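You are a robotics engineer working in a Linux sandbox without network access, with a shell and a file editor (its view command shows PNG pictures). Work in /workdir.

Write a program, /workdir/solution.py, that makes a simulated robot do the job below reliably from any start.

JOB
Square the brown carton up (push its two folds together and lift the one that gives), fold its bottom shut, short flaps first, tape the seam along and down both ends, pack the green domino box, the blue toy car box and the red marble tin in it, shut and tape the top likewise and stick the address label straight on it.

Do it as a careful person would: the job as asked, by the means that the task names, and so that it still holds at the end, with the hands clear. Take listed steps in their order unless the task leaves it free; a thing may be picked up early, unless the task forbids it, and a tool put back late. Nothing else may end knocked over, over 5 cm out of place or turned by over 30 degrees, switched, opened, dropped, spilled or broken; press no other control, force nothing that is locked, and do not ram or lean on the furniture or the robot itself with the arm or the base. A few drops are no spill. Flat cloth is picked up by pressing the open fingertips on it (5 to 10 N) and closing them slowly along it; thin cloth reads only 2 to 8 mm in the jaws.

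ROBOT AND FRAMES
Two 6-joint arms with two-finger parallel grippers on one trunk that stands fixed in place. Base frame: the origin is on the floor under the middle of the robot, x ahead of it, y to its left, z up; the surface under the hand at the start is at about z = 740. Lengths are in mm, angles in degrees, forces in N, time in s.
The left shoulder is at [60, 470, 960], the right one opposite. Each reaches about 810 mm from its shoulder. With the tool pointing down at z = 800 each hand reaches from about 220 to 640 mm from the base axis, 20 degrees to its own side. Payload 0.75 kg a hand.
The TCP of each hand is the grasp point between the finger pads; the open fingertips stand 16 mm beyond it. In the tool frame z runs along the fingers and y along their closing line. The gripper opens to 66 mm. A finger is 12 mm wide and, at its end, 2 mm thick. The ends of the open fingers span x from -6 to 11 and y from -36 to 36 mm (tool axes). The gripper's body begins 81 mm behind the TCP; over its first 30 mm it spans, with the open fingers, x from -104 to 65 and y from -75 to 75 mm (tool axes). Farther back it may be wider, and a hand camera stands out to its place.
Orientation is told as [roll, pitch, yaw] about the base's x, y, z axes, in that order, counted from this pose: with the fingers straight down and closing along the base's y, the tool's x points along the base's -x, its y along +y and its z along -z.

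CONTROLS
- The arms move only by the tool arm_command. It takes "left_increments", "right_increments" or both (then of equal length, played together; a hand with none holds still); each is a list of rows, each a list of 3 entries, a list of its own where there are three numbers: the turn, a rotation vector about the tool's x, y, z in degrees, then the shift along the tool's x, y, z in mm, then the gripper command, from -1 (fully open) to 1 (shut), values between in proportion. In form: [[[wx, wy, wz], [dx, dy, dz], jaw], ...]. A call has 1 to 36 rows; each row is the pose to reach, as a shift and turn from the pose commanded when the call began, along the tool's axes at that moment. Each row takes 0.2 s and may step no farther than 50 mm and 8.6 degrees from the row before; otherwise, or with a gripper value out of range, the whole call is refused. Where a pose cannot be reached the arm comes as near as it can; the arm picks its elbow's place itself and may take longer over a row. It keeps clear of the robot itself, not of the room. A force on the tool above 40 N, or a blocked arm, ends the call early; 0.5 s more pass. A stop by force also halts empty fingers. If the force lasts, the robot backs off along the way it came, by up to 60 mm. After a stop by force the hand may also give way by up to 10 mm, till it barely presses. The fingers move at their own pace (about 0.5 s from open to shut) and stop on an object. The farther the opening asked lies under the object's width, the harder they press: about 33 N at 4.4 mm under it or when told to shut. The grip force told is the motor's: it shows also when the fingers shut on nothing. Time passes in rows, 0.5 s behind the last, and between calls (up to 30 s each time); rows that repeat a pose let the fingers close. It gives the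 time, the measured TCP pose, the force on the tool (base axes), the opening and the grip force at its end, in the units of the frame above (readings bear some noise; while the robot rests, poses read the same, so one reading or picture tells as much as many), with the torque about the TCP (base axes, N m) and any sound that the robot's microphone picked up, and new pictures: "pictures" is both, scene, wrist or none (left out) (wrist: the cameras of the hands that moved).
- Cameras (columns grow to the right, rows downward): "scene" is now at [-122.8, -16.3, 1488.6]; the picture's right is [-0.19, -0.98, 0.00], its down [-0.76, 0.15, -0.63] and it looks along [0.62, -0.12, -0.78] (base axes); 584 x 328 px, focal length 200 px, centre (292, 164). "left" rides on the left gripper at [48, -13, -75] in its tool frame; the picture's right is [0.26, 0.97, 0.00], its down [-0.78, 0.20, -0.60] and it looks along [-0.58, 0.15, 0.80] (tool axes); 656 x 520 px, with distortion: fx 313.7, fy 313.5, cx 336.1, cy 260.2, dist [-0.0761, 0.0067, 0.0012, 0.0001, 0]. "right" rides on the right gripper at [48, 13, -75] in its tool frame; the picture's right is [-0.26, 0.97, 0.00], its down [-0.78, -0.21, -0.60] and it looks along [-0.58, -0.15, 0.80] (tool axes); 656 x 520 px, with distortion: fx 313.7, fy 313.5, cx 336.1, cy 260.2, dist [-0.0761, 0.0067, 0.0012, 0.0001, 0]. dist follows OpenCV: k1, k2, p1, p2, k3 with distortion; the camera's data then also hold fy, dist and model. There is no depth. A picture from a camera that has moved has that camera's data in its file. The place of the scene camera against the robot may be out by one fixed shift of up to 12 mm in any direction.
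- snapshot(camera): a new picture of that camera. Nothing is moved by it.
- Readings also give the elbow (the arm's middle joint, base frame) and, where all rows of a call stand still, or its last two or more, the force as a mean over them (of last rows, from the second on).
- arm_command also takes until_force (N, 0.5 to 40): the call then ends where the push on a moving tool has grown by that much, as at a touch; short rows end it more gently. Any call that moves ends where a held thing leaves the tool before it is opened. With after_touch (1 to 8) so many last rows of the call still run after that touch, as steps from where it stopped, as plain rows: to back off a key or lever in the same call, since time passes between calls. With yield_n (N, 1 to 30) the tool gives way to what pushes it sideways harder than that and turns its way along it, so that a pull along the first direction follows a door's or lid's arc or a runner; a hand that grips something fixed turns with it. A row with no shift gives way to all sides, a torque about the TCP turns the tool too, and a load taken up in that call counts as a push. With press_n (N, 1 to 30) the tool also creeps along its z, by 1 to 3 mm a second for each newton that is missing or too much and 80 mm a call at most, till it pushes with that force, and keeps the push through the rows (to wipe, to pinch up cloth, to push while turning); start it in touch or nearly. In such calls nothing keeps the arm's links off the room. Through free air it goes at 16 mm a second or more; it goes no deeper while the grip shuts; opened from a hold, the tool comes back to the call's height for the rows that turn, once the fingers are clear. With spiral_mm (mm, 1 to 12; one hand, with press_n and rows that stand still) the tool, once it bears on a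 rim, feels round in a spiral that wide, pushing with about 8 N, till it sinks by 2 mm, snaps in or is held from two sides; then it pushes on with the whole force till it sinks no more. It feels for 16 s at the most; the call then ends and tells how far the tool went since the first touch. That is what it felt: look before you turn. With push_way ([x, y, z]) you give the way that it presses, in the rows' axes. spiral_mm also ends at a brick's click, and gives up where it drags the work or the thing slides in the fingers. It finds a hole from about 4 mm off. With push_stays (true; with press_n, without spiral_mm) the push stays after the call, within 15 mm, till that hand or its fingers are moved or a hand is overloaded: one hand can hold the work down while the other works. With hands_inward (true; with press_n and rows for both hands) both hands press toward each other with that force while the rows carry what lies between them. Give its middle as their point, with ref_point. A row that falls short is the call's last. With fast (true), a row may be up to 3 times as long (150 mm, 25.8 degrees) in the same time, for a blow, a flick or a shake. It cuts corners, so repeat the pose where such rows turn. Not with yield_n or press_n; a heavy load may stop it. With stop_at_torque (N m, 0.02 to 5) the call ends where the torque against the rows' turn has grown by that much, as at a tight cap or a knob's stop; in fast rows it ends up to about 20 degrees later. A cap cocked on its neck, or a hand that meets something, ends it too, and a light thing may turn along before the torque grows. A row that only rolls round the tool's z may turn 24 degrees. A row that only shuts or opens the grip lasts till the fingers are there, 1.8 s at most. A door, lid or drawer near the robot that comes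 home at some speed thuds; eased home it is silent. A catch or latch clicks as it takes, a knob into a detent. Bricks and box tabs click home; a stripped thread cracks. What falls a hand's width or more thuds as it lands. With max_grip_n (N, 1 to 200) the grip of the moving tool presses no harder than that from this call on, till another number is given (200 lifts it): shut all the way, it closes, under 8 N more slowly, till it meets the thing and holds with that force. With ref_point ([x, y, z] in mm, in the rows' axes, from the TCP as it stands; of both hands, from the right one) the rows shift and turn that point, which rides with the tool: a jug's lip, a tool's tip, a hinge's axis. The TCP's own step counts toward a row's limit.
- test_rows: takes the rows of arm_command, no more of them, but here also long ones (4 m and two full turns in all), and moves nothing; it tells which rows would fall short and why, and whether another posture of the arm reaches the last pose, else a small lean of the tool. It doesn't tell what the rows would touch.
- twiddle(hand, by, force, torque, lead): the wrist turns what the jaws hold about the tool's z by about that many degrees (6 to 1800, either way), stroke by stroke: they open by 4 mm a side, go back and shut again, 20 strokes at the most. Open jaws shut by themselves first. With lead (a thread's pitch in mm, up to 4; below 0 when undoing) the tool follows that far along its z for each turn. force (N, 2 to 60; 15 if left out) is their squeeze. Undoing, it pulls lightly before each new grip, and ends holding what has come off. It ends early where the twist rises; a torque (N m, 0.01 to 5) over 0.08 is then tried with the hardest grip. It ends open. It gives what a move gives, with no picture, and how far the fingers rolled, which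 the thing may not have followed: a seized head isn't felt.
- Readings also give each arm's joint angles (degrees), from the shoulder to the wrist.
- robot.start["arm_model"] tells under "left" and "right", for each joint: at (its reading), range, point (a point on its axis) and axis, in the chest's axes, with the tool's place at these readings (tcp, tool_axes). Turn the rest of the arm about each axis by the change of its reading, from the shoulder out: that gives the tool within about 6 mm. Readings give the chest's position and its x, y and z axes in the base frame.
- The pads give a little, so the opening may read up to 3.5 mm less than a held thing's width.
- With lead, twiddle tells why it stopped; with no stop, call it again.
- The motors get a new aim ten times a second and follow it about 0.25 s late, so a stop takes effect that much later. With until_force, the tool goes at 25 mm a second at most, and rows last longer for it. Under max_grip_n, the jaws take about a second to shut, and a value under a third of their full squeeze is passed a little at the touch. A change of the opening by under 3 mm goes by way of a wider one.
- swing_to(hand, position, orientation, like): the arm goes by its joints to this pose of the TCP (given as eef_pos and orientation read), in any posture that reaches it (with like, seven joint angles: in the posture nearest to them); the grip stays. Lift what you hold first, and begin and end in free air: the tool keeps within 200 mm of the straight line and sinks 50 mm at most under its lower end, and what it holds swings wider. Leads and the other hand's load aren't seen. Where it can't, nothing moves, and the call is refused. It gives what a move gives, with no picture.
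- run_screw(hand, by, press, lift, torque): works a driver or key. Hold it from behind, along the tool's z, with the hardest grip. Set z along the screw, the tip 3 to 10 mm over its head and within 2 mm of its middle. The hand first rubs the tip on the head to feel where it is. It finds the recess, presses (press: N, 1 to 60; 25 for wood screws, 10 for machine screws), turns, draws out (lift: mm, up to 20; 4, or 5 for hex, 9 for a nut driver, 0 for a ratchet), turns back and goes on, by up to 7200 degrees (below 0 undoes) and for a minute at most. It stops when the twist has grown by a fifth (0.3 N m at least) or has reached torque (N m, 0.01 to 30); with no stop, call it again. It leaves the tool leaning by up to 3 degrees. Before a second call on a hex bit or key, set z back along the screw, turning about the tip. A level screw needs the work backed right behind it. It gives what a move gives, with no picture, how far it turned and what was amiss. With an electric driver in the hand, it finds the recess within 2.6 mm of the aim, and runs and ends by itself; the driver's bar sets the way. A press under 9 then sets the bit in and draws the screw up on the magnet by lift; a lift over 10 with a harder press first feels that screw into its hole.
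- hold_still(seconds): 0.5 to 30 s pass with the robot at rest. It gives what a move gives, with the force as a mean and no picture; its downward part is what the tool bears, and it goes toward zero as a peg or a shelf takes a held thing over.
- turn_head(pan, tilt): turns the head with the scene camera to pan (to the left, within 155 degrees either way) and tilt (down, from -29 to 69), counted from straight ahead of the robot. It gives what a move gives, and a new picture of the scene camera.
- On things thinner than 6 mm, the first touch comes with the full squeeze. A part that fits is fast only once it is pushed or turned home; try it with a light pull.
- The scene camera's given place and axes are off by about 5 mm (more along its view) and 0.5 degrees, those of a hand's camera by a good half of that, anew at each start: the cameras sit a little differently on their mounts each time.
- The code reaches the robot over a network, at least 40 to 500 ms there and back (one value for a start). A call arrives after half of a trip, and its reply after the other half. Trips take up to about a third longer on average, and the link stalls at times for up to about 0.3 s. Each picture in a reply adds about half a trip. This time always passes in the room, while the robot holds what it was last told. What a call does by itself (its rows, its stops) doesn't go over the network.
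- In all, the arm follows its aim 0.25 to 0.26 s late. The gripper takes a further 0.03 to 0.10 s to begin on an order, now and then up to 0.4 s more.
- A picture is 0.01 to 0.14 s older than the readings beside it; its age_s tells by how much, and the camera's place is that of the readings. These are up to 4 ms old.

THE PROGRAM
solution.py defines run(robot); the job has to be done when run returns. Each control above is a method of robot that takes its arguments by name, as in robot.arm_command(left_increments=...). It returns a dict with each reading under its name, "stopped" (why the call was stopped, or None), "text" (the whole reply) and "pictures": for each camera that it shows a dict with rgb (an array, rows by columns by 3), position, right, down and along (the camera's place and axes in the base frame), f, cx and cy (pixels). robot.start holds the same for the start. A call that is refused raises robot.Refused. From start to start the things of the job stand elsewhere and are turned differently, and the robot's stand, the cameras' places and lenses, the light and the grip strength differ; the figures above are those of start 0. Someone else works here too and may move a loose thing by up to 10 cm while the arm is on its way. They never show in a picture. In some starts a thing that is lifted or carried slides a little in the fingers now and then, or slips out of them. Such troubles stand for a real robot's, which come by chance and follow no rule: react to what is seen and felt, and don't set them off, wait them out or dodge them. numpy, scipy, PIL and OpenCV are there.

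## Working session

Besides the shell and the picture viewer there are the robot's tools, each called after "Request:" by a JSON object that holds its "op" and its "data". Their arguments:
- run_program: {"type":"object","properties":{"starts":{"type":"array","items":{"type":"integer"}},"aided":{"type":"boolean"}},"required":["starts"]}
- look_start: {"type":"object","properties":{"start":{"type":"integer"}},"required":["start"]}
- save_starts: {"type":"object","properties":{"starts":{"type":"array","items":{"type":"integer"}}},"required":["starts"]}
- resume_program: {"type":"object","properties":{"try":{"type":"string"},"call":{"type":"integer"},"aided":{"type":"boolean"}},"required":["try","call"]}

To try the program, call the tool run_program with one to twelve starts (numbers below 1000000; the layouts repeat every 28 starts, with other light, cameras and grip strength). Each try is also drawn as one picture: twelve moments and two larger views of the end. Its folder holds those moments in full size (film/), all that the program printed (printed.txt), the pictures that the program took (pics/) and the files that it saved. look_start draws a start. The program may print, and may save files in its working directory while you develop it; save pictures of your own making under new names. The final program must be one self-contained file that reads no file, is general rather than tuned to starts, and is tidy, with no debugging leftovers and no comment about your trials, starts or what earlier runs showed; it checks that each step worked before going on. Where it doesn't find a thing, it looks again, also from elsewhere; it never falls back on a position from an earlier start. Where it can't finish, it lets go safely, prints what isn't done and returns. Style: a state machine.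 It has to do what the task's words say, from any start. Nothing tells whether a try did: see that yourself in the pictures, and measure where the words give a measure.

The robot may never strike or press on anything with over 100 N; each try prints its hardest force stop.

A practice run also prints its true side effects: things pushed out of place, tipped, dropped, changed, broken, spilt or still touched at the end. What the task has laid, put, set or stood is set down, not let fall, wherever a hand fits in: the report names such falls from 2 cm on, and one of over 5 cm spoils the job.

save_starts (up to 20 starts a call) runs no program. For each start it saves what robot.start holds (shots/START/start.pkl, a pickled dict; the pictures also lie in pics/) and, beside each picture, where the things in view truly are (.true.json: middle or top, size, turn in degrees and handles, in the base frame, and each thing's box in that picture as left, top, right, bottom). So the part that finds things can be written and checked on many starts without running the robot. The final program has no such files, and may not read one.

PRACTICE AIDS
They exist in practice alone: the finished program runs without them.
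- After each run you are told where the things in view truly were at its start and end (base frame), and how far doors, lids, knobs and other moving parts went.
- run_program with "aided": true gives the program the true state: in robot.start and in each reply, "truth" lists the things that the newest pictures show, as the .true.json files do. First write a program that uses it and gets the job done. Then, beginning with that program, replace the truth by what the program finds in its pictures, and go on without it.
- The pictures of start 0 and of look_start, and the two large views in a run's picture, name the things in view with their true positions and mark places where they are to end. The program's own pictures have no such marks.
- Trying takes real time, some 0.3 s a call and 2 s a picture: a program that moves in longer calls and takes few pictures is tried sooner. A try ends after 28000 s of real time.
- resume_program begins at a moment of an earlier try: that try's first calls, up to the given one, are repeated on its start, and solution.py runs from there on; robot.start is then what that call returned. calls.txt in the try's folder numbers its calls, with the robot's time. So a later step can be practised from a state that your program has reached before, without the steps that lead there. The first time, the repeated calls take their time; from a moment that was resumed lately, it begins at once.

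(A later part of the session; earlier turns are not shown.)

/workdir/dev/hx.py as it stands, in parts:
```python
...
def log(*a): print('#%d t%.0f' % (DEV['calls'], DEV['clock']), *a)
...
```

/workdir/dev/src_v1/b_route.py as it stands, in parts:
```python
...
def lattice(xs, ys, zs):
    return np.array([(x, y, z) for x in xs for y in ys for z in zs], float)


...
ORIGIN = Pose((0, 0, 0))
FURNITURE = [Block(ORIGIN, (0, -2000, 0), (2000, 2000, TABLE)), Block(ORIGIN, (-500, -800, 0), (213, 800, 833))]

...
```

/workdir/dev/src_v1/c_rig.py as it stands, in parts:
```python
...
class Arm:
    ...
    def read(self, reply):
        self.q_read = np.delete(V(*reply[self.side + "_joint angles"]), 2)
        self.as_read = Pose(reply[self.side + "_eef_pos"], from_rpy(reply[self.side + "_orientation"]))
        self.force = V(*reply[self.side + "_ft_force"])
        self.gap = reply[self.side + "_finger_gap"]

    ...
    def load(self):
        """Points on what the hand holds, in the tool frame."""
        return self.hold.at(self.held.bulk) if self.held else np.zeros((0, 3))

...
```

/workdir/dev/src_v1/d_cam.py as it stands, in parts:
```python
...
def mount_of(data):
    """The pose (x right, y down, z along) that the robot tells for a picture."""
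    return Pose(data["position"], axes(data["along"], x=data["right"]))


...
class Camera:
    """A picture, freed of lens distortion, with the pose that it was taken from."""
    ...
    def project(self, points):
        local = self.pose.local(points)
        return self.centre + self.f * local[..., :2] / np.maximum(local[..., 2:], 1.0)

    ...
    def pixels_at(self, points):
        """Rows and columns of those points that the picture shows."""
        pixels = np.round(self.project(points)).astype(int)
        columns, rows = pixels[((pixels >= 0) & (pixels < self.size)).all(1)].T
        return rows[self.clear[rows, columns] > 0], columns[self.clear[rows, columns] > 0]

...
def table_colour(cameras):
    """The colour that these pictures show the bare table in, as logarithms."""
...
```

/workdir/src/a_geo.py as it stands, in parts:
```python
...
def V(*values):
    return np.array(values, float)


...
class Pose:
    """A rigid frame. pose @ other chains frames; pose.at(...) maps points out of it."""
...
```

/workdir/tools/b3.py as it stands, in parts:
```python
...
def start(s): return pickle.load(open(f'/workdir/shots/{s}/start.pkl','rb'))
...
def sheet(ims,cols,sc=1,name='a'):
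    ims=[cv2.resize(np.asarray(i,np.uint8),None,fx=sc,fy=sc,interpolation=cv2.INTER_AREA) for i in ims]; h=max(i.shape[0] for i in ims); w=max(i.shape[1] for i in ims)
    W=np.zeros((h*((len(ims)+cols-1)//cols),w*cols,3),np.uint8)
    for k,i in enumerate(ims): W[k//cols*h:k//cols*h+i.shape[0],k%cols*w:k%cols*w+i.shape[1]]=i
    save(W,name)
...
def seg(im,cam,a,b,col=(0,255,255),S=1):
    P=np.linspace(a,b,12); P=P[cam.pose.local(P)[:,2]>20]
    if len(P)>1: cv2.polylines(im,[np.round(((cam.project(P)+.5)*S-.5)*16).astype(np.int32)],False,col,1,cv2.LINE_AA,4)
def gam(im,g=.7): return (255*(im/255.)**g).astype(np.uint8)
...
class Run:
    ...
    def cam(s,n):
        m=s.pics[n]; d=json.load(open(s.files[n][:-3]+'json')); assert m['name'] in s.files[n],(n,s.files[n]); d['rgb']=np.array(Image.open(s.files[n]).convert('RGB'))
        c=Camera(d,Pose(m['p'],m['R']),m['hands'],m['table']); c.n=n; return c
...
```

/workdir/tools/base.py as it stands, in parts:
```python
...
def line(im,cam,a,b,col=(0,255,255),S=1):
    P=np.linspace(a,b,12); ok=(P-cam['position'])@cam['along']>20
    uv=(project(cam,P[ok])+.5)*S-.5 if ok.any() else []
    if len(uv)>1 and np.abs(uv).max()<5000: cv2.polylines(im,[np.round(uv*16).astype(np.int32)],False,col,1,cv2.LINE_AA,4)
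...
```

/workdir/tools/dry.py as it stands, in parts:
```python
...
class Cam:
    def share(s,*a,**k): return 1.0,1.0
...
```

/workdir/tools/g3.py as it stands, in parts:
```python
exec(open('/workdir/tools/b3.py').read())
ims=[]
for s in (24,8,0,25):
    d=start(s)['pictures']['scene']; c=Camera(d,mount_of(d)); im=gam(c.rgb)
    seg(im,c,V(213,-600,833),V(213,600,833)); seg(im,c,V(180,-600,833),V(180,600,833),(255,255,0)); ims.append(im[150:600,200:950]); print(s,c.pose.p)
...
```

```bash
cd /workdir; sed -n 301,560p src/h_job.py; cat tools/b3.py
```

```text
        if min(self.carton.angles[1:3]) < 30:
            raise Trouble("a short flap stands up again")
        self.carton.angles[1:3], self.doubts = 95, [3, 0, 0, 20, 20]
        return "fold_bottom_sides"

    def fold_bottom_sides(self):
        """Fold both long flaps at once, so that the light carton is not pushed away."""
        self.fold_long(self.arms, -30)
        self.release_long(self.arms, -30)
        self.check_folded()
        return "hold_shut"

    def check_folded(self):
        self.expect(self.carton.pose, 0, 90, 90, 44, 44)
        self.doubts = [3 * (self.crease == BOTTOM_UP), 0, 0, 20, 20]
        self.look_at_carton()
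        if min(self.carton.angles[3:]) < 28:
            raise Trouble("a long flap stands up again")

    def fold_top(self):
        """The left hand holds the near flap down and steadies the carton, till a long flap lies over the short ones."""
        left, right = self.arms

        def near(angle, away=0):
            flap = Pose((CARD / 2 - END, 65, self.crease - 4), Ry(angle))
            tips = flap.at(-CARD / 2 - away - 9 * abs(cosd(angle + 52)), 0, np.interp(angle, (30, 90), (52, 44)))
            return hand(self.carton.pose, tips, slant(52, 1, 0), (-1, 0, 0))

        arcs = [{left: near(min(angle, 104)), right: self.behind_short_flap(1, angle)} for angle in range(0, 127, 9)]
        self.approach([{left: near(0, 22), right: self.behind_short_flap(1, 0, 20)}] + arcs, OPEN)
        self.move(arcs[:11], step=10)
        self.move(arcs[11:], step=10, push={left: -5 * UP})
        self.pinch_ends({right: 1})
        self.grip({left: jaw_for(48)})
        self.expect(self.carton.pose, 0, 95, 95, *self.carton.angles[3:])
        self.fold_long([right], -60)
        self.grip({left: OPEN})
        self.move({left: left.goal.shifted(0, 0, -85)}, step=12, push={left: NO_PUSH})
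        self.fold_long([left], -60)
        self.release_long(self.arms, -60)
        self.check_folded()
        return "shift"

    def shift(self):
        """Slide the carton away from the robot's stand."""
        def behind(frame, away=0, rise=0):
            return hand(frame, (-END - 5.5 - away, 8, 85 + rise), slant(28, 1, 0), (-1, 0, 0))

        start = self.carton.pose
        if TAPING_PLACE.local(start.p)[0] < -10:
            self.approach([{self.left: behind(start, 15)}, {self.left: behind(TAPING_PLACE)}], OPEN)
            self.move({self.left: [behind(start), behind(TAPING_PLACE)]}, step=6, hold=2)
            self.move({self.left: [behind(TAPING_PLACE, 15), behind(TAPING_PLACE, 15, 90)]})
            self.carton.pose = TAPING_PLACE
            self.look_at_carton()
        if TAPING_PLACE.local(self.carton.pose.p)[0] < -10:
            raise Trouble("the carton did not slide")
        return "hold_shut"

    # ------------------------------------------------------------ taping

    def hold_shut(self):
        """The right hand presses its long flap flat, and the left one takes both over, astride the seam."""
        left, right = self.arms

        def astride(across, rise, lean):
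            return hand(self.carton.pose, (-75, across, self.crease + rise), slant(lean, 1, 0), (-1, 0, 0))

        self.locate(self.gun, right)
        self.fold_long([right], 30, self.carton.angles[3])
        self.travel(left, astride(16, 100, 25), astride(0, 0, 34), jaw=OPEN)
        self.settle(left)
        self.move({left: [astride(16, 45, 30), astride(0, 4, 34)]}, step=8, push={left: -8 * UP})
        self.press({left: -22 * UP}, rows=4)
        self.move({right: right.goal.shifted(0, 0, -70)}, step=12, push={right: NO_PUSH})
        self.expect(self.carton.pose, self.carton.angles[0], 90, 90, 85, 85)
        self.look_at_carton()
        if self.carton.pose.local(left.tips)[2] > self.crease + 16 or min(self.carton.angles[3:]) < 60:
            raise Trouble("the flaps are not held down")
        self.carton.angles[3:] = 90
        return "fetch_gun"

    def fetch_gun(self):
        self.pick_up(self.right, self.gun, [hand(ORIGIN, (-28, -17, 7), slant(36, 1, 0), (1, 0, 0))], 44, GUN_WEIGHT)
        return "tape"

    def tape(self):
        """Roll tape up the far wall, along the seam and down the near wall, and cut it by pitching the gun."""
        left, right, carton = self.left, self.right, self.carton.pose
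        top, wall = self.crease + CARD / 2, END + ROLLER_RADIUS
        foot = max(top - 62, 52)

        def tool(along, height, pitch):
            return carton @ Pose((along, 0, height), Ry(pitch) @ Rx(90)) @ Pose(-ROLLER) @ right.hold.inv()

        def roll(along, height, pitch, push_along, push_up, **options):
            """Take the roller there while it pushes. Gives where it has got to."""
            push = carton.R @ V(push_along, 0, push_up + GUN_WEIGHT)
            self.move({right: tool(along, height, pitch)}, push={right: push}, **{"step": 6, "spin": 4, **options})
            return carton.local(self.gun.pose.at(ROLLER))[::2]

        self.travel(right, tool(wall + 25, top + 30, 135), tool(wall, foot, 135), tool(wall, top, 120), tool(0, top, 90),
                    tool(-wall, top, 38), tool(-wall, foot, 28))
        self.check_hold(right)
        roll(wall + 25, foot + 20, 135, 0, 0, step=25)
        roll(wall, foot + 20, 135, 0, 0)
        far, _ = roll(wall, foot + 20, 135, -8, 0, hold=2)
        roll(far, foot - 2, 135, -8, -3, hold=1)
        roll(far, foot + 18, 135, -8, 3)
        roll(far, top - 5, 135, -8, 3)
        for extra in (2, 7, 12, 17):
            if roll(far - 3, top + ROLLER_RADIUS + extra, 135, -6, 3)[1] > top + ROLLER_RADIUS - 4:
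                break
        roll(END - 14, top + ROLLER_RADIUS + 1, 120, -3, -7)
        _, height = roll(80, top + ROLLER_RADIUS, 100, -3, -10)
        roll(15, height, 95, -3, -10)
        self.hold_aside()
        roll(-50, height, 85, -3, -10)
        roll(10 - END, height, 60, -3, -10)
        for extra in (2, 7, 12, 17):
            if roll(-wall - extra, height - 3, 38, -3, -8)[0] < 4 - wall:
                break
        roll(-wall - 1, top - 14, 26, 5, -3)
        near, _ = roll(-wall, top - 30, 28, 8, -3)
        roll(near, foot + 2, 32, 8, -3, hold=1)
        roll(near, foot, 40, 6, 0, spin=3)
        roll(near, foot, 58, 6, 0, spin=2)
        roll(-wall - 24, foot + 2, 55, 0, 0)
        self.move({right: tool(-wall - 34, top + 60, 55)})
        self.press({left: NO_PUSH}, rows=2)
        self.move({left: left.goal.shifted(0, 0, -80)})
        self.put_back(right)
        return "check_tape"

    def hold_aside(self):
        """Move the left hand out of the gun's way, and let it hold the carton from beside the tape."""
        left = self.left
        beside = hand(self.carton.pose, (-30, 69, self.crease + 4), slant(42, cosd(50), -sind(50)), (-cosd(50), sind(50), 0))
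        self.press({left: NO_PUSH}, rows=2)
        self.move({left: left.goal + 25 * UP}, jaws={left: [SHUT]})
        self.move({left: [beside + 23 * UP, beside]})
        self.press({left: -22 * UP})

    def check_tape(self):
        """The flaps have to stay flat, and tape has to show on the seam and down both walls."""
        self.look_at_carton()
        carton, top = self.carton.pose, self.crease + CARD / 2
        shares = []
        for end in (-1, 1):
            eye = carton.R @ V(90 * end, -70, 160)
            camera = self.view(self.right, carton.at(end * END, 0, top - 10), eye)
            shares += [camera.share("orange", carton.at(lattice(xs, np.linspace(-12, 12, 7), zs)))[0]
                       for xs, zs in (([end * END], top - np.linspace(8, 32, 7)), (end * np.linspace(20, 110, 16), [top]))]
        if min(self.carton.angles[3:]) < 70 or min(shares) < 0.5:
            self.failed = "hold_shut"
            raise Trouble("the seam is not taped")
        self.carton.angles[3:], self.doubts = 90, [0] * 5
        return "turn_over" if self.crease == BOTTOM_UP else "stick_label"

    # ------------------------------------------------------------ packing

    def pack(self):
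        thing, arm, lean, grip, along, entering, landing = self.to_pack[0]
        size = np.ptp(thing.points, axis=0)
        grasps = [hand(Pose((0, 0, size[2]), Rz(yaw)), (grip, 0, -16), slant(lean, 1, 0), (-1, 0, 0))
                  for yaw in (range(0, 360, 20) if size[0] < 66 else (0, 180))]
        self.pick_up(arm, thing, grasps, 66, 1.5)
        carton, (right_flap, left_flap) = self.carton.pose, self.carton.angles[3:]
        between_flaps = FLAP / 2 * (sind(right_flap) - sind(left_flap)) + (0, 4, -4, 7)[self.tries["pack"] % 4]

        def lowered(height):
            """The tool when the thing is that far above the carton's floor."""
            tilt = np.interp(height, (8, 55), (landing, entering))
            tool = Pose((0, 0, 0), Rx(tilt) @ axes(slant(lean, 1, 0), x=V(-1, 0, 0)))
            load = tool.at(arm.load)
            return carton @ (tool + V(along - load[:, 0].mean(), between_flaps - tool.at(0, 0, -75)[1],
                                      2 * CARD + height - load[:, 2].min()))

        self.travel(arm, within_reach(arm.side, lowered(215)), lowered(150), lowered(0))
        self.check_hold(arm)
        self.settle(arm)
        self.check_carton()
        self.move({arm: within_reach(arm.side, lowered(150))}, step=15)
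        self.settle(arm)
        heights = [110, 85, 60, 35, 10]
        for i, height in enumerate(heights):
            self.move({arm: lowered(height)}, step=10)
            if arm.pose.p[2] - arm.goal.p[2] > 13:
                self.move({arm: [within_reach(arm.side, lowered(h)) for h in heights[i::-1] + [150, 215]]}, step=15)
                raise Trouble("something is in the way of the %s" % thing.name)
        self.move({arm: lowered(-1)}, step=4, push={arm: NO_PUSH})
        way_out = [arm.goal.shifted(0, 0, -18)] + [within_reach(arm.side, lowered(h)) for h in (55, 110, 150, 190)]
        self.let_go(arm)
        self.move({arm: way_out}, step=12)
        return "check_packed"

    def check_packed(self):
        thing, arm = self.to_pack[0][:2]
        self.things.remove(thing)
        self.to_pack.pop(0)
        self.look_at_carton()
        return "pack" if self.to_pack else "fold_top"

    # ------------------------------------------------------------ the label

    def stick_label(self):
        """Pinch the label's free edge, peel it off, lay its other edge on the carton and press it on."""
        left, right, sticker = self.left, self.right, self.label

        def pinch(frame, twist, back=0):
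            tool = Pose((0, -36, 72), Rx(-25) @ Rz(twist) @ axes(V(0, 1, 0), x=V(1, 0, 0)))
            return frame @ tool.shifted(0, 0, -16 - back)

        def presser(along, rise):
            return hand(top, (along, 0, rise), slant(20, -0.9, 0.44), (-1, 0, 0))

        top = self.carton.pose.shifted(0, -8, self.crease + CARD / 2)
        laid = top @ Pose((8, 0, 36 - 72), Rz(-90))
        self.locate(sticker, left)
        feeder = sticker.pose
        twist = self.roomiest((0, 10, -10, 18, -18, 26, -26, 34, -34),
                              lambda t: [{left: pinch(feeder, t, back)} for back in (45, 0)], sticker, enough=24)
        self.travel(left, pinch(feeder, twist, 45), pinch(feeder, twist), jaw=jaw_for(30))
        self.settle(left, within=1.5)
        self.move({left: pinch(feeder, twist)}, step=6)
        self.settle(left, within=1.5)
        self.grip({left: SHUT})
        self.move({left: pinch(feeder.shifted(0, 0, 15), twist)}, step=3)
        self.move({left: pinch(feeder.shifted(0, -15, 45), twist)}, step=5)
        self.move({left: pinch(feeder.shifted(0, -45, 120), twist)}, step=10)
        self.travel(left, pinch(laid + 75 * UP, twist), pinch(laid, twist))
        self.move({left: pinch(laid + 20 * UP, twist)}, step=10)
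        self.settle(left, within=1.5)
        self.move({left: pinch(laid, twist)}, step=4)
        self.travel(right, presser(32, 35), presser(32, 0), jaw=jaw_for(50))
        self.move({right: presser(32, 1)}, step=6)
        self.press({right: -8 * UP})
        self.move({left: left.goal + 5 * UP}, jaws={left: [jaw_for(12)]}, hold=2)
        self.move({left: pinch(laid + 5 * UP, twist, 30)}, step=4)
        self.move({left: left.goal.shifted(0, 0, -40) + 70 * UP})
        self.park(left)
        for along in (0, -34):
            self.move({right: [right.goal + 30 * UP, presser(along, 30)]}, push={right: NO_PUSH})
            self.move({right: presser(along, 1)}, step=6)
            self.press({right: -8 * UP})
        self.move({right: right.goal + 60 * UP}, push={right: NO_PUSH})
        return "check_label"

    def check_label(self):
        top = self.carton.pose.shifted(0, -8, self.crease + CARD / 2)
        camera = self.view(self.right, top.p, V(-20, -40, 220))
        self.park()
        return "done"
import warnings; warnings.simplefilter('ignore')
import glob, json, os, sys, time
exec(compile(''.join(open(f).read() for f in sorted(glob.glob('/workdir/src/[a-y]_*.py')))+open('/workdir/dev/hx.py').read().replace('\nfit = ','\n#').replace('def fit(thing','def fit_logged(thing'),'all','exec'))
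from PIL import Image
def save(im,name='a'): Image.fromarray(np.clip(im,0,255).astype(np.uint8)).save(f'/workdir/view/{name}.png')
def start(s): return pickle.load(open(f'/workdir/shots/{s}/start.pkl','rb'))
def outline(im,mask,col=(0,255,255)):
    cv2.drawContours(im,cv2.findContours(mask.astype(np.uint8),cv2.RETR_LIST,cv2.CHAIN_APPROX_NONE)[0],-1,col,1); return im
def sheet(ims,cols,sc=1,name='a'):
    ims=[cv2.resize(np.asarray(i,np.uint8),None,fx=sc,fy=sc,interpolation=cv2.INTER_AREA) for i in ims]; h=max(i.shape[0] for i in ims); w=max(i.shape[1] for i in ims)
    W=np.zeros((h*((len(ims)+cols-1)//cols),w*cols,3),np.uint8)
    for k,i in enumerate(ims): W[k//cols*h:k//cols*h+i.shape[0],k%cols*w:k%cols*w+i.shape[1]]=i
    save(W,name)
def classes(c):
    C=c.colours; im=np.zeros(c.rgb.shape)+70*C['lit'][...,None]
    for k,col in (('brown',(200,160,90)),('orange',(255,110,0)),('red',(255,0,60)),('green',(0,220,0)),('blue',(0,80,255)),('yellow',(255,255,0)),('white',(255,255,255))): im+=(V(*col)-im)*C[k][...,None]
    return (im*(.3+.7*c.clear[...,None])).astype(np.uint8)
def seg(im,cam,a,b,col=(0,255,255),S=1):
    P=np.linspace(a,b,12); P=P[cam.pose.local(P)[:,2]>20]
    if len(P)>1: cv2.polylines(im,[np.round(((cam.project(P)+.5)*S-.5)*16).astype(np.int32)],False,col,1,cv2.LINE_AA,4)
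def gam(im,g=.7): return (255*(im/255.)**g).astype(np.uint8)
def rundir(r): return '/workdir/runs/'+r.replace('/','_start') if '/' in r else glob.glob('/workdir/runs/%s*'%r)[0]
class Run:
    def __init__(s,r):
        s.d=rundir(r); s.__dict__.update(pickle.load(open(s.d+'/dev.pk','rb'))); s.T={t['n']:t for t in s.trace}; s.use()
        s.files=dict(zip(sorted(s.pics),sorted(f for f in glob.glob(s.d+'/pics/*.png') if '/000_' not in f)))
    def use(s): BASE.update({k:Pose(*v) for k,v in s.base.items()})
    def cam(s,n):
        m=s.pics[n]; d=json.load(open(s.files[n][:-3]+'json')); assert m['name'] in s.files[n],(n,s.files[n]); d['rgb']=np.array(Image.open(s.files[n]).convert('RGB'))
        c=Camera(d,Pose(m['p'],m['R']),m['hands'],m['table']); c.n=n; return c
    def state(s,n): return loads(s.hist[n])
```

```bash
cd /workdir; cat > /tmp/t1.py <<'E'
exec(open('/workdir/tools/b3.py').read())
ims=[]
for s in (25,7,8,1,4,0):
    S=start(s); d=S['pictures']['scene']; c=Camera(d,mount_of(d))
    xs=np.arange(950,100,-2.); ys=np.arange(650,-750,-2.)
    P=lattice(xs,ys,(740,)).reshape(len(xs),len(ys),3)
    im=gam(cv2.remap(c.rgb,c.project(P).astype(np.float32),None,cv2.INTER_LINEAR))
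    for x in range(200,900,100):
        r=int((950-x)/2); cv2.line(im,(0,r),(30,r),(0,255,255),1); cv2.line(im,(330,r),(350,r),(0,255,255),1); cv2.putText(im,str(x),(32,r+4),0,.4,(255,255,0))
    for y in range(-600,601,200):
        k=int((650-y)/2); cv2.putText(im,str(y),(k-12,12),0,.4,(255,255,0))
    cv2.putText(im,str(s),(5,415),0,.6,(255,0,0),2)
    ims.append(im)
sheet(ims,2)
E
python3 /tmp/t1.py
```

```text
(no output)
```

View /workdir/view/a.png

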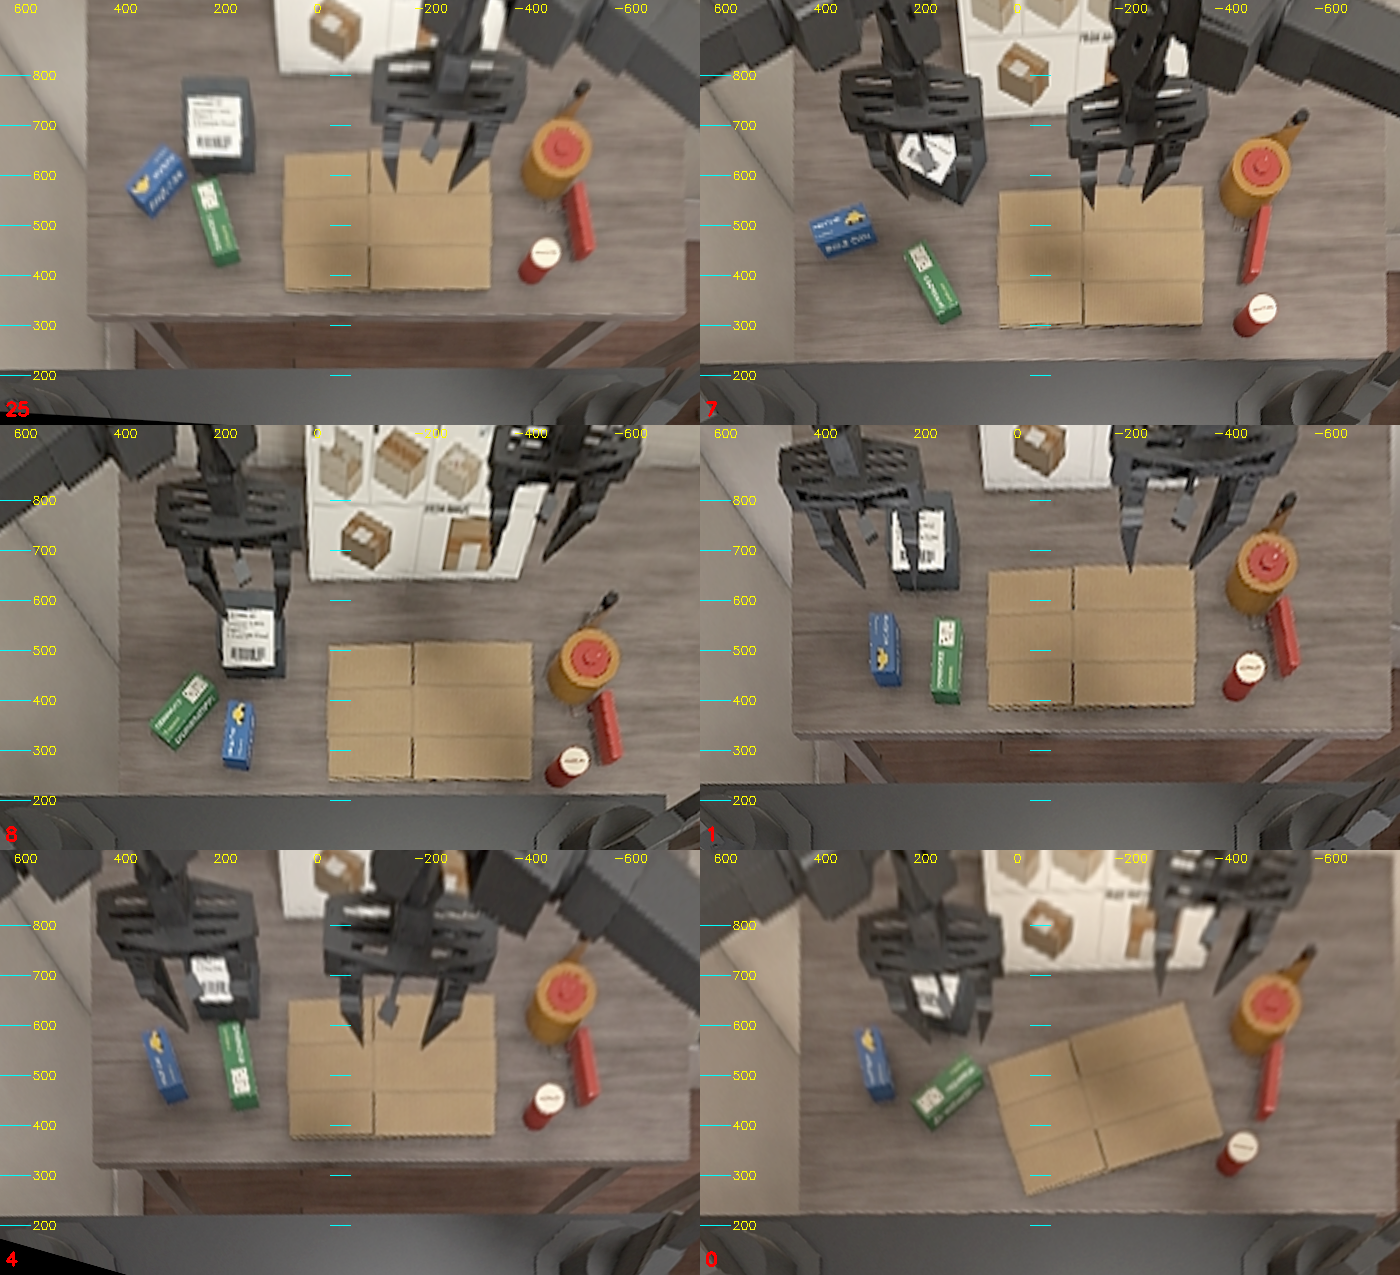

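```bash
cd /workdir; cat > /tmp/t1.py <<'E'
exec(open('/workdir/tools/b3.py').read())
print([t['name'] for t in json.load(open('shots/8/pics/000_scene.true.json'))] if isinstance(json.load(open('shots/8/pics/000_scene.true.json')),list) else json.load(open('shots/8/pics/000_scene.true.json')).keys())
print(sorted(int(x) for x in os.listdir('shots')))
for s in sorted(int(x) for x in os.listdir('shots')):
    S=start(s); d=S['pictures']['scene']; c=Camera(d,mount_of(d)); c.table_colour=table_colour([c])
    xs=np.arange(170,400,10.); row=[]
    for x in xs:
        t=np.log(c.rgb[c.pixels_at(lattice((x,),np.arange(-500,300,5.),(740,)))]+3.)-c.table_colour
        row.append(np.mean((np.ptp(t,axis=1)<0.12)&(np.abs(t[:,1])<0.45)))
    w=[x for x in np.arange(600,900,5.) if c.share('white',lattice((x,),np.arange(-300,0,5.),(740,)))[0]>.25]
    print('%3d'%s,''.join('%d'%min(9,10*r) for r in row), w[:1])
E
python3 /tmp/t1.py; cat tools/dry.py
```

```text
dict_keys(['time_s', 'things'])
[0, 1, 2, 3, 4, 5, 6, 7, 8, 9, 10, 11, 12, 13, 14, 15, 16, 17, 18, 19, 20, 21, 22, 23, 24, 25, 26, 27]
  0 00000299999987665544434 [np.float64(715.0)]
  1 00000000000000007999974 [np.float64(825.0)]
  2 00000000025998765544444 [np.float64(780.0)]
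  3 00000050000000004554444 [np.float64(825.0)]
  4 00000100000000039999744 [np.float64(825.0)]
  5 00000078876544323333222 [np.float64(620.0)]
  6 00000000000000059999433 [np.float64(845.0)]
  7 00000059999984333333333 [np.float64(730.0)]
  8 00005995433333333333332 [np.float64(645.0)]
  9 00000000004997543322222 [np.float64(880.0)]
 10 00000000007998754443333 [np.float64(740.0)]
 11 00000000000399986554333 [np.float64(725.0)]
 12 00000000000000002887754 [np.float64(720.0)]
 13 00000069998433333332221 [np.float64(655.0)]
 14 00000000000000068875444 [np.float64(850.0)]
 15 00000000000000022999964 [np.float64(825.0)]
 16 00000000000000004999944 [np.float64(825.0)]
 17 00000010000699996333333 [np.float64(870.0)]
 18 00000004000000001399996 [np.float64(840.0)]
 19 00000000000000002996444 [np.float64(825.0)]
 20 00000000001899985443333 [np.float64(775.0)]
 21 00000010000000025999974 [np.float64(825.0)]
 22 00000089988876554322222 [np.float64(685.0)]
 23 00000010000799876533222 [np.float64(775.0)]
 24 00000087776655533222222 [np.float64(665.0)]
 25 00000000000000799999544 [np.float64(810.0)]
 26 00000000000000699997444 []
 27 00005000000000889974444 [np.float64(795.0)]
"""kinematic dry run on the saved layouts: dry.py [starts] """
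import warnings; warnings.simplefilter('ignore')
import os; os.environ['OMP_NUM_THREADS']=os.environ['OPENBLAS_NUM_THREADS']='1'
import glob, sys, json, pickle, traceback
for _f in ['']: exec(compile(''.join(open(f).read() for f in sorted(glob.glob('/workdir/src/[a-y]_*.py'))), 'all', 'exec'))
np.set_printoptions(precision=0, suppress=True, linewidth=200)
def truth0(s):
    T={}
    for c in ['left','right','scene']:
        for t in json.load(open(f'/workdir/shots/{s}/pics/000_{c}.true.json'))['things']: T[t['name']]=t
    return T
NAMES={'carton':'brown carton','tape gun':'red tape gun','label':'address label','domino box':'green domino box','toy car box':'blue toy car box','marble tin':'red marble tin'}
class Fake:
    Refused = RuntimeError
    def __init__(s, n):
        s.start = pickle.load(open(f'/workdir/shots/{n}/start.pkl','rb')); s.calls=0; s.rows=0; s.pics=0
        s.q = {h: np.delete(V(*s.start[h+'_joint angles']),2) for h in SIDE}; s.gap={h:66. for h in SIDE}
    def reply(s):
        r = dict(stopped=None, text=''); s.calls+=1
        for h in SIDE:
            P = forward(h, s.q[h])
            r.update({h + '_joint angles': np.insert(s.q[h], 2, 0), h + '_eef_pos': P.p, h + '_orientation': to_rpy(P.R), h + '_ft_force': [0, 0, 0], h + '_finger_gap': s.gap[h]})
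        return r
    def __getattr__(s, n): return lambda **k: s.reply()
class Cam:
    def share(s,*a,**k): return 1.0,1.0
STAT={}; CUR={}; EXTRA=json.load(open('/workdir/tools/extra.json'))
def stack():
    f=sys._getframe(2); out=[]
    while f:
        out.append(f); f=f.f_back
        if f and f.f_code.co_name=='work': return out[::-1]
    return []
def note(job, arm, qs):
    st=stack(); name=st[0].f_code.co_name+('' if job.crease==BOTTOM_UP else '^')+(str(len(job.to_pack)) if st[0].f_code.co_name=='pack' else '')
    busy=[f.f_locals.get('thing') for f in st]+([job.label] if 'label' in name else [])+([job.gun] if name.startswith('tape') and any(f.f_code.co_name=='put_back' for f in st) else [])
    travel=any(f.f_code.co_name=='travel' for f in st)
    for q in qs:
        e,w,tool=links(arm.side,q); P=tool.at(np.vstack([hand_points(arm.gap),arm.load])); F=np.linspace(e,w,6)
        cl=lambda bs: min(min(b.distance(P).min(),b.distance(F).min()-40) for b in bs)
        o=job.other(arm); O=links(o.side,o.q_goal)[2].at(np.vstack([hand_points(o.gap),o.load]))
        vals={'q5':abs(q[4]) if not travel else 99,'slack':slack(q),'stand':cl(FURNITURE[1:]),'arms':np.linalg.norm(P[:,None]-O,axis=2).min()}
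        if P[:,2].min()<850:
          for t in job.standing(job.carton,*busy):
            if t.name=='marble tin': d=t.pose.local(P); vals[t.name]=np.maximum(np.hypot(d[:,0],d[:,1])-28,d[:,2]-52).min()
            elif t.name=='tape gun': d=t.pose.local(P); vals[t.name]=min(np.maximum(np.hypot(d[:,0]-38.5,d[:,1]-9.5)-53,d[:,2]-58).min(),cl([Block(t.pose,(-152,-30,0),(0,-4,46)),Block(t.pose,(0,-62,0),(156,0,58))]))
            else: vals[t.name]=cl([t.block()])
        for k,v in vals.items():
            key=(name,arm.side[0],k)
            if v<STAT.get(key,(1e9,))[0]: STAT[key]=(v,CUR['s'],st[0].f_lineno)
            if v<LIM.get(k,10): CUR.setdefault('bad',{}).setdefault(key,set()).add(CUR['s'])
LIM={'q5':10,'slack':3,'stand':12,'arms':20}
_send=Rig.send; _swing=Rig.swing
def send(self, rows, options):
    for arm,r in rows.items():
        self.robot.q[arm.side]=r[-1].q; g=33*(1-r[-1].jaw)
        t=[f.f_locals.get('thing') for f in stack() if f.f_code.co_name=='pick_up']
        self.robot.gap[arm.side]=max(g,arm.held.width if arm.held else t[0].width if t else 0)
    n=len(r); self.robot.rows+=n; old={a:a.q_goal for a in rows}
    for i in range(n-1,-1,-3):
        for a in rows: a.q_goal=rows[a][i].q
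        for a in rows: note(self,a,[rows[a][i].q])
    return _send(self, rows, options)
def swing(self, arm, q, *a): self.robot.q[arm.side]=q; return _swing(self, arm, q, *a)
def picture(self, arm=None): self.robot.pics+=1; return Cam()
Rig.send=send; Rig.swing=swing; Rig.picture=picture
def fit(thing,*a,**k): thing.pose=thing.pose+0; return Match(1.,1.)
def search(thing,*a,**k):
    t=CUR['T'].get(NAMES[thing.name]) or EXTRA.get(str(CUR['s']),{}).get(thing.name) or (dict(centre=[569,-466,0],yaw=10) if thing.name=='tape gun' else dict(centre=[505,-45],yaw=-90))
    thing.pose=Pose(V(*t['centre'][:2],740),Rz(t['yaw'])); return Match(1.,1.)
Job.calibrate=lambda self:'survey'
def recover(self): raise SystemExit
Job.recover=recover
if __name__=='__main__':
  import multiprocessing as mp, time
  args=[a for a in sys.argv[1:] if a.isdigit()]
  for a in sys.argv[1:]:
    if a.startswith('stop='): setattr(Job,a[5:],lambda self:'done')
  def one(s):
    STAT.clear(); CUR.clear(); CUR.update(s=s,T=truth0(s)); r=Fake(s); job=Job(r); t0=time.process_time()
    try: job.work('calibrate')
    except SystemExit: print('  ^ start',s)
    if args: print(s,'calls',r.calls,'rows',r.rows,'pics',r.pics,'time %.0f'%(r.rows*.2+r.calls*.9+r.pics*2),'cpu %.0f'%(time.process_time()-t0))
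    return {k:STAT[k] for k in CUR.get('bad',{})}
  res=mp.Pool(2).map(one,list(map(int,args)) or range(28),1); LINES=''.join(open(f).read() for f in sorted(glob.glob('/workdir/src/[a-y]_*.py'))).split('\n')
  for key in dict.fromkeys(k for r in res for k in r):
    v=sorted(r[key] for r in res if key in r); print(*key,' '.join('%.0f@%d'%x[:2] for x in v[:6]),'(%d)'%len(v),'|',LINES[v[0][2]-1].strip()[:60])
```

```bash
cd /workdir; sed -i 's/(213, 800, 833)/(185, 800, 833)/' src/b_route.py; tools/mk stop=lift_fold
```

```text
built 22:22:56
```

Request:
{"op": "run_program", "data": {"starts": [8,25], "aided": true}}

```text
start 8: the program ran to its end; ended at 126 s after 47 calls; force stops 0; side effects: none; picture: runs/062_start8/film.png
truly, at the start (base frame, mm): brown carton middle [384.0, -123.0, 742.0], turned -91.0 degrees; green domino box middle [378.0, 278.0, 758.0], turned -40.0 degrees; brown carton inside top [339.0, -123.0, 828.0], turned -91.0 degrees; blue toy car box middle [327.0, 170.0, 760.0], turned -7.0 degrees; red marble tin middle [260.0, -470.0, 766.0], turned -90.0 degrees; address label middle [473.0, 140.0, 815.0], turned -90.0 degrees; brown carton back wall middle [382.0, -293.0, 752.0], turned to 178.0 degrees (shut 90.0, open 0.0); brown carton back top flap middle [476.0, -294.0, 752.0], turned to 0.0 degrees (shut 90.0, open 0.0); brown carton back bottom flap middle [289.0, -292.0, 752.0], turned to 0.0 degrees (shut 90.0, open 0.0); label feeder middle [506.0, 140.0, 777.0], turned -90.0 degrees; brown carton front top flap middle [478.0, -124.0, 742.0], turned to 0.0 degrees (shut 90.0, open 0.0); brown carton left wall middle [384.0, -88.0, 749.0], turned to 2.0 degrees (shut 90.0, open 0.0); brown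 carton left top flap middle [474.0, -89.0, 749.0], turned to 0.0 degrees (shut 90.0, open 0.0); brown carton left bottom flap middle [294.0, -87.0, 749.0], turned to 0.0 degrees (shut 90.0, open 0.0); brown carton front bottom flap middle [290.0, -123.0, 742.0], turned to 0.0 degrees (shut 90.0, open 0.0); red tape gun middle [419.0, -516.0, 769.0], turned 10.0 degrees
truly, at the end (base frame, mm): brown carton middle [384.0, -123.0, 742.0], turned -91.0 degrees; green domino box middle [378.0, 278.0, 758.0], turned -40.0 degrees; brown carton inside top [339.0, -123.0, 828.0], turned -91.0 degrees; blue toy car box middle [327.0, 170.0, 760.0], turned -7.0 degrees; red marble tin middle [260.0, -470.0, 766.0], turned -90.0 degrees; address label middle [473.0, 140.0, 815.0], turned -90.0 degrees; brown carton left bottom flap middle [294.0, -87.0, 749.0], turned to 0.0 degrees (shut 90.0, open 0.0); brown carton right wall middle [382.0, -329.0, 745.0], turned to 2.0 degrees (shut 90.0, open 0.0); brown carton left wall middle [384.0, -88.0, 749.0], turned to 2.0 degrees (shut 90.0, open 0.0); brown carton right bottom flap middle [292.0, -328.0, 745.0], turned to -0.0 degrees (shut 90.0, open 0.0); brown carton back wall middle [382.0, -293.0, 752.0], turned to 178.0 degrees (shut 90.0, open 0.0); brown carton back bottom flap middle [289.0, -292.0, 752.0], turned to 0.0 degrees (shut 90.0, open 0.0); red tape gun middle [419.0, -516.0, 769.0], turned 10.0 degrees; brown carton front bottom flap middle [290.0, -123.0, 742.0], turned to 0.0 degrees (shut 90.0, open 0.0); brown carton right top flap middle [472.0, -329.0, 745.0], turned to -0.0 degrees (shut 90.0, open 0.0); brown carton left top flap middle [474.0, -89.0, 749.0], turned to 0.0 degrees (shut 90.0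, open 0.0)
truly, parts that move: brown carton back wall turns from 90 (shut) to 0 (open) degrees: 178 at the start, 178 to 178 on the way, 178 at the end; brown carton back top flap turns from 90 (shut) to 0 (open) degrees: 0 at the start, 0 to 0 on the way, 0 at the end; brown carton back bottom flap turns from 90 (shut) to 0 (open) degrees: 0 at the start, 0 to 0 on the way, 0 at the end; brown carton front top flap turns from 90 (shut) to 0 (open) degrees: 0 at the start, 0 to 0 on the way, 0 at the end; brown carton left wall turns from 90 (shut) to 0 (open) degrees: 2 at the start, 2 to 2 on the way, 2 at the end; brown carton left top flap turns from 90 (shut) to 0 (open) degrees: 0 at the start, 0 to 0 on the way, 0 at the end; brown carton left bottom flap turns from 90 (shut) to 0 (open) degrees: 0 at the start, 0 to 0 on the way, 0 at the end; brown carton front bottom flap turns from 90 (shut) to 0 (open) degrees: 0 at the start, 0 to 0 on the way, 0 at the end

start 25: the program ran to its end; ended at 129 s after 52 calls; force stops 0; side effects: none; picture: runs/062_start25/film.png
truly, at the start (base frame, mm): green domino box middle [492.0, 203.0, 758.0], turned 16.0 degrees; brown carton inside top [460.0, -45.0, 828.0], turned -90.0 degrees; blue toy car box middle [572.0, 318.0, 760.0], turned 139.0 degrees; red marble tin middle [410.0, -420.0, 766.0], turned -90.0 degrees; address label middle [623.0, 190.0, 815.0], turned -90.0 degrees; brown carton back bottom flap middle [411.0, -215.0, 752.0], turned to 0.0 degrees (shut 90.0, open 0.0); brown carton front bottom flap middle [411.0, -45.0, 742.0], turned to 0.0 degrees (shut 90.0, open 0.0); brown carton left bottom flap middle [415.0, -10.0, 749.0], turned to 0.0 degrees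 (shut 90.0, open 0.0); brown carton back wall middle [505.0, -215.0, 752.0], turned to 178.0 degrees (shut 90.0, open 0.0); brown carton left wall middle [505.0, -10.0, 749.0], turned to 2.0 degrees (shut 90.0, open 0.0); brown carton back top flap middle [599.0, -215.0, 752.0], turned to 0.0 degrees (shut 90.0, open 0.0); brown carton front top flap middle [599.0, -45.0, 742.0], turned to 0.0 degrees (shut 90.0, open 0.0); brown carton left top flap middle [595.0, -10.0, 749.0], turned to 0.0 degrees (shut 90.0, open 0.0)
truly, at the end (base frame, mm): brown carton middle [505.0, -45.0, 742.0], turned -90.0 degrees; green domino box middle [492.0, 203.0, 758.0], turned 16.0 degrees; brown carton inside top [460.0, -45.0, 828.0], turned -90.0 degrees; blue toy car box middle [572.0, 318.0, 760.0], turned 139.0 degrees; red marble tin middle [410.0, -420.0, 766.0], turned -90.0 degrees; address label middle [623.0, 190.0, 815.0], turned -90.0 degrees; brown carton left wall middle [505.0, -10.0, 749.0], turned to 2.0 degrees (shut 90.0, open 0.0); brown carton left bottom flap middle [415.0, -10.0, 749.0], turned to 0.0 degrees (shut 90.0, open 0.0); brown carton right wall middle [505.0, -250.0, 745.0], turned to 2.0 degrees (shut 90.0, open 0.0); brown carton right bottom flap middle [415.0, -250.0, 745.0], turned to -0.0 degrees (shut 90.0, open 0.0); brown carton back wall middle [505.0, -215.0, 752.0], turned to 178.0 degrees (shut 90.0, open 0.0); brown carton back bottom flap middle [411.0, -215.0, 752.0], turned to 0.0 degrees (shut 90.0, open 0.0); brown carton front bottom flap middle [411.0, -45.0, 742.0], turned to 0.0 degrees (shut 90.0, open 0.0); brown carton left top flap middle [595.0, -10.0, 749.0], turned to 0.0 degrees (shut 90.0, open 0.0); brown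 carton back top flap middle [599.0, -215.0, 752.0], turned to 0.0 degrees (shut 90.0, open 0.0); red tape gun middle [569.0, -466.0, 769.0], turned 10.0 degrees
truly, parts that move: brown carton back bottom flap turns from 90 (shut) to 0 (open) degrees: 0 at the start, 0 to 0 on the way, 0 at the end; brown carton front bottom flap turns from 90 (shut) to 0 (open) degrees: 0 at the start, 0 to 0 on the way, 0 at the end; brown carton left bottom flap turns from 90 (shut) to 0 (open) degrees: 0 at the start, 0 to 0 on the way, 0 at the end; brown carton back wall turns from 90 (shut) to 0 (open) degrees: 178 at the start, 178 to 178 on the way, 178 at the end; brown carton left wall turns from 90 (shut) to 0 (open) degrees: 2 at the start, 2 to 2 on the way, 2 at the end; brown carton back top flap turns from 90 (shut) to 0 (open) degrees: 0 at the start, 0 to 0 on the way, 0 at the end; brown carton front top flap turns from 90 (shut) to 0 (open) degrees: 0 at the start, 0 to 0 on the way, 0 at the end; brown carton left top flap turns from 90 (shut) to 0 (open) degrees: 0 at the start, 0 to 0 on the way, 0 at the end
```

```bash
cd /workdir; grep -v '^ *$' runs/062_start8/printed.txt | cut -c1-200;  grep -v '^ *$' runs/062_start25/printed.txt | cut -c1-200; cat > /tmp/t2.py <<'E'
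exec(open('/workdir/tools/b3.py').read())
R=Run('062/8'); print(sorted(R.pics)); 
for n,t in R.T[max(R.T)]['things'].items(): print(n,t[0],Pose(t[0],t[1]).yaw,t[2])
ims=[]
for n in sorted(R.pics):
    c=R.cam(n); im=gam(c.rgb); im=cv2.resize(im,(656,520)); cv2.putText(im,str(n),(5,40),0,1.4,(255,0,0),3); ims.append(im)
sheet(ims,6,.4)
E
python3 /tmp/t2.py
```

```text
#0 t0 == calibrate | truth 
#41 t94 == survey | truth [ 384 -123  742] yaw -91.0 tilt 0 bw=178 lw=2
#47 t126    confirm carton q0.95 s0.88 d [-2 -1  0] [0 0 0] [2]
#47 t126 == lift_fold [ 386 -125] -91 [2] | truth [ 384 -123  742] yaw -91.0 tilt 0 bw=178 lw=2 rw=2
#47 t126 end
#0 t0 == calibrate | truth 
#41 t91 == survey | truth [505 -45 742] yaw -90.0 tilt 0 bw=178 lw=2
#52 t128    confirm carton q0.94 s0.85 d [ 0 -2  0] [0 0 0] [2]
#52 t128 == lift_fold [503 -41] -90 [2] | truth [505 -45 742] yaw -90.0 tilt 0 bw=178 lw=2 rw=2
#52 t128 end
[3, 5, 7, 9, 11, 13, 15, 17, 19, 21, 24, 26, 28, 30, 32, 34, 36, 38, 40, 42, 44, 46, 47]
carton [ 386.9 -127.   740. ] -90.58257299750422 [2.]
tape gun [ 418.9 -516.1  740. ] 10.922873966978155 []
domino box [379.9 276.9 740. ] 139.4745283788253 []
toy car box [328.1 170.  740. ] -5.986513993876987 []
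label [473.6 138.6 740. ] -89.86018338308226 []
marble tin [ 260.5 -470.8  740. ] -14.856576994645026 []
```

View /workdir/view/a.png

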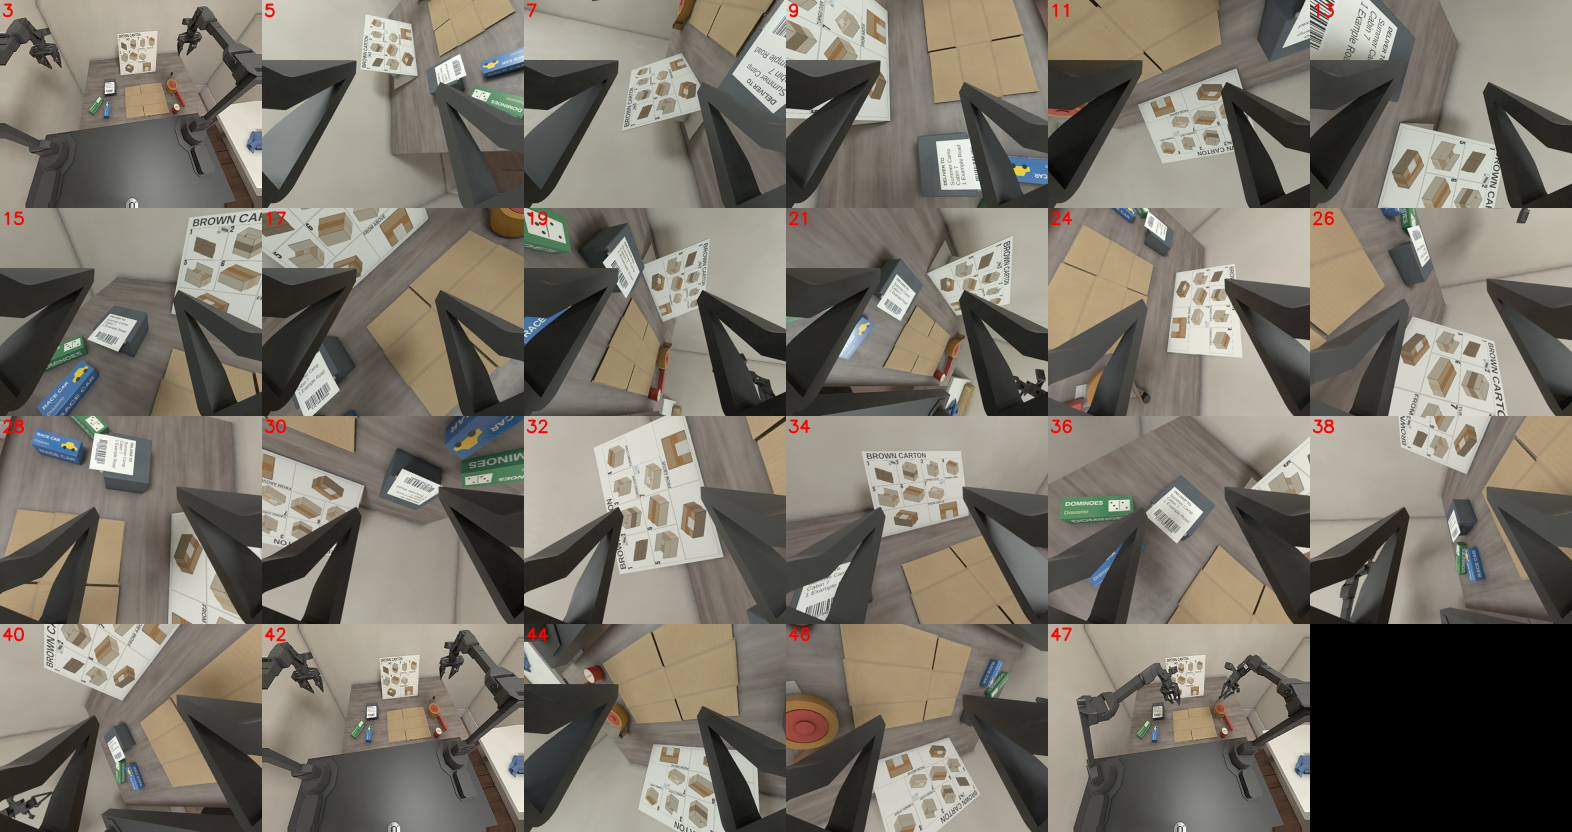

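```bash
cd /workdir; cat > /tmp/t2.py <<'E'
exec(open('/workdir/tools/b3.py').read())
R=Run('062/8'); ims=[]
for n in (42,44,46):
    c=R.cam(n); im=gam(c.rgb)
    for x,z,col in ((180,833,(255,255,0)),(213,833,(255,0,0)),(222,740,(0,255,0)),(160,880,(255,0,255))): seg(im,c,V(x,-700,z),V(x,700,z),col)
    P=[V(640,20,740),V(640,-390,740),V(740,-390,1020),V(740,20,1020)]
    for a,b in zip(P,P[1:]+P[:1]): seg(im,c,a,b)
    ims.append(im[30:550,250:906] if n==42 else im)
sheet(ims,3,.85)
E
python3 /tmp/t2.py
```

```text
(no output)
```

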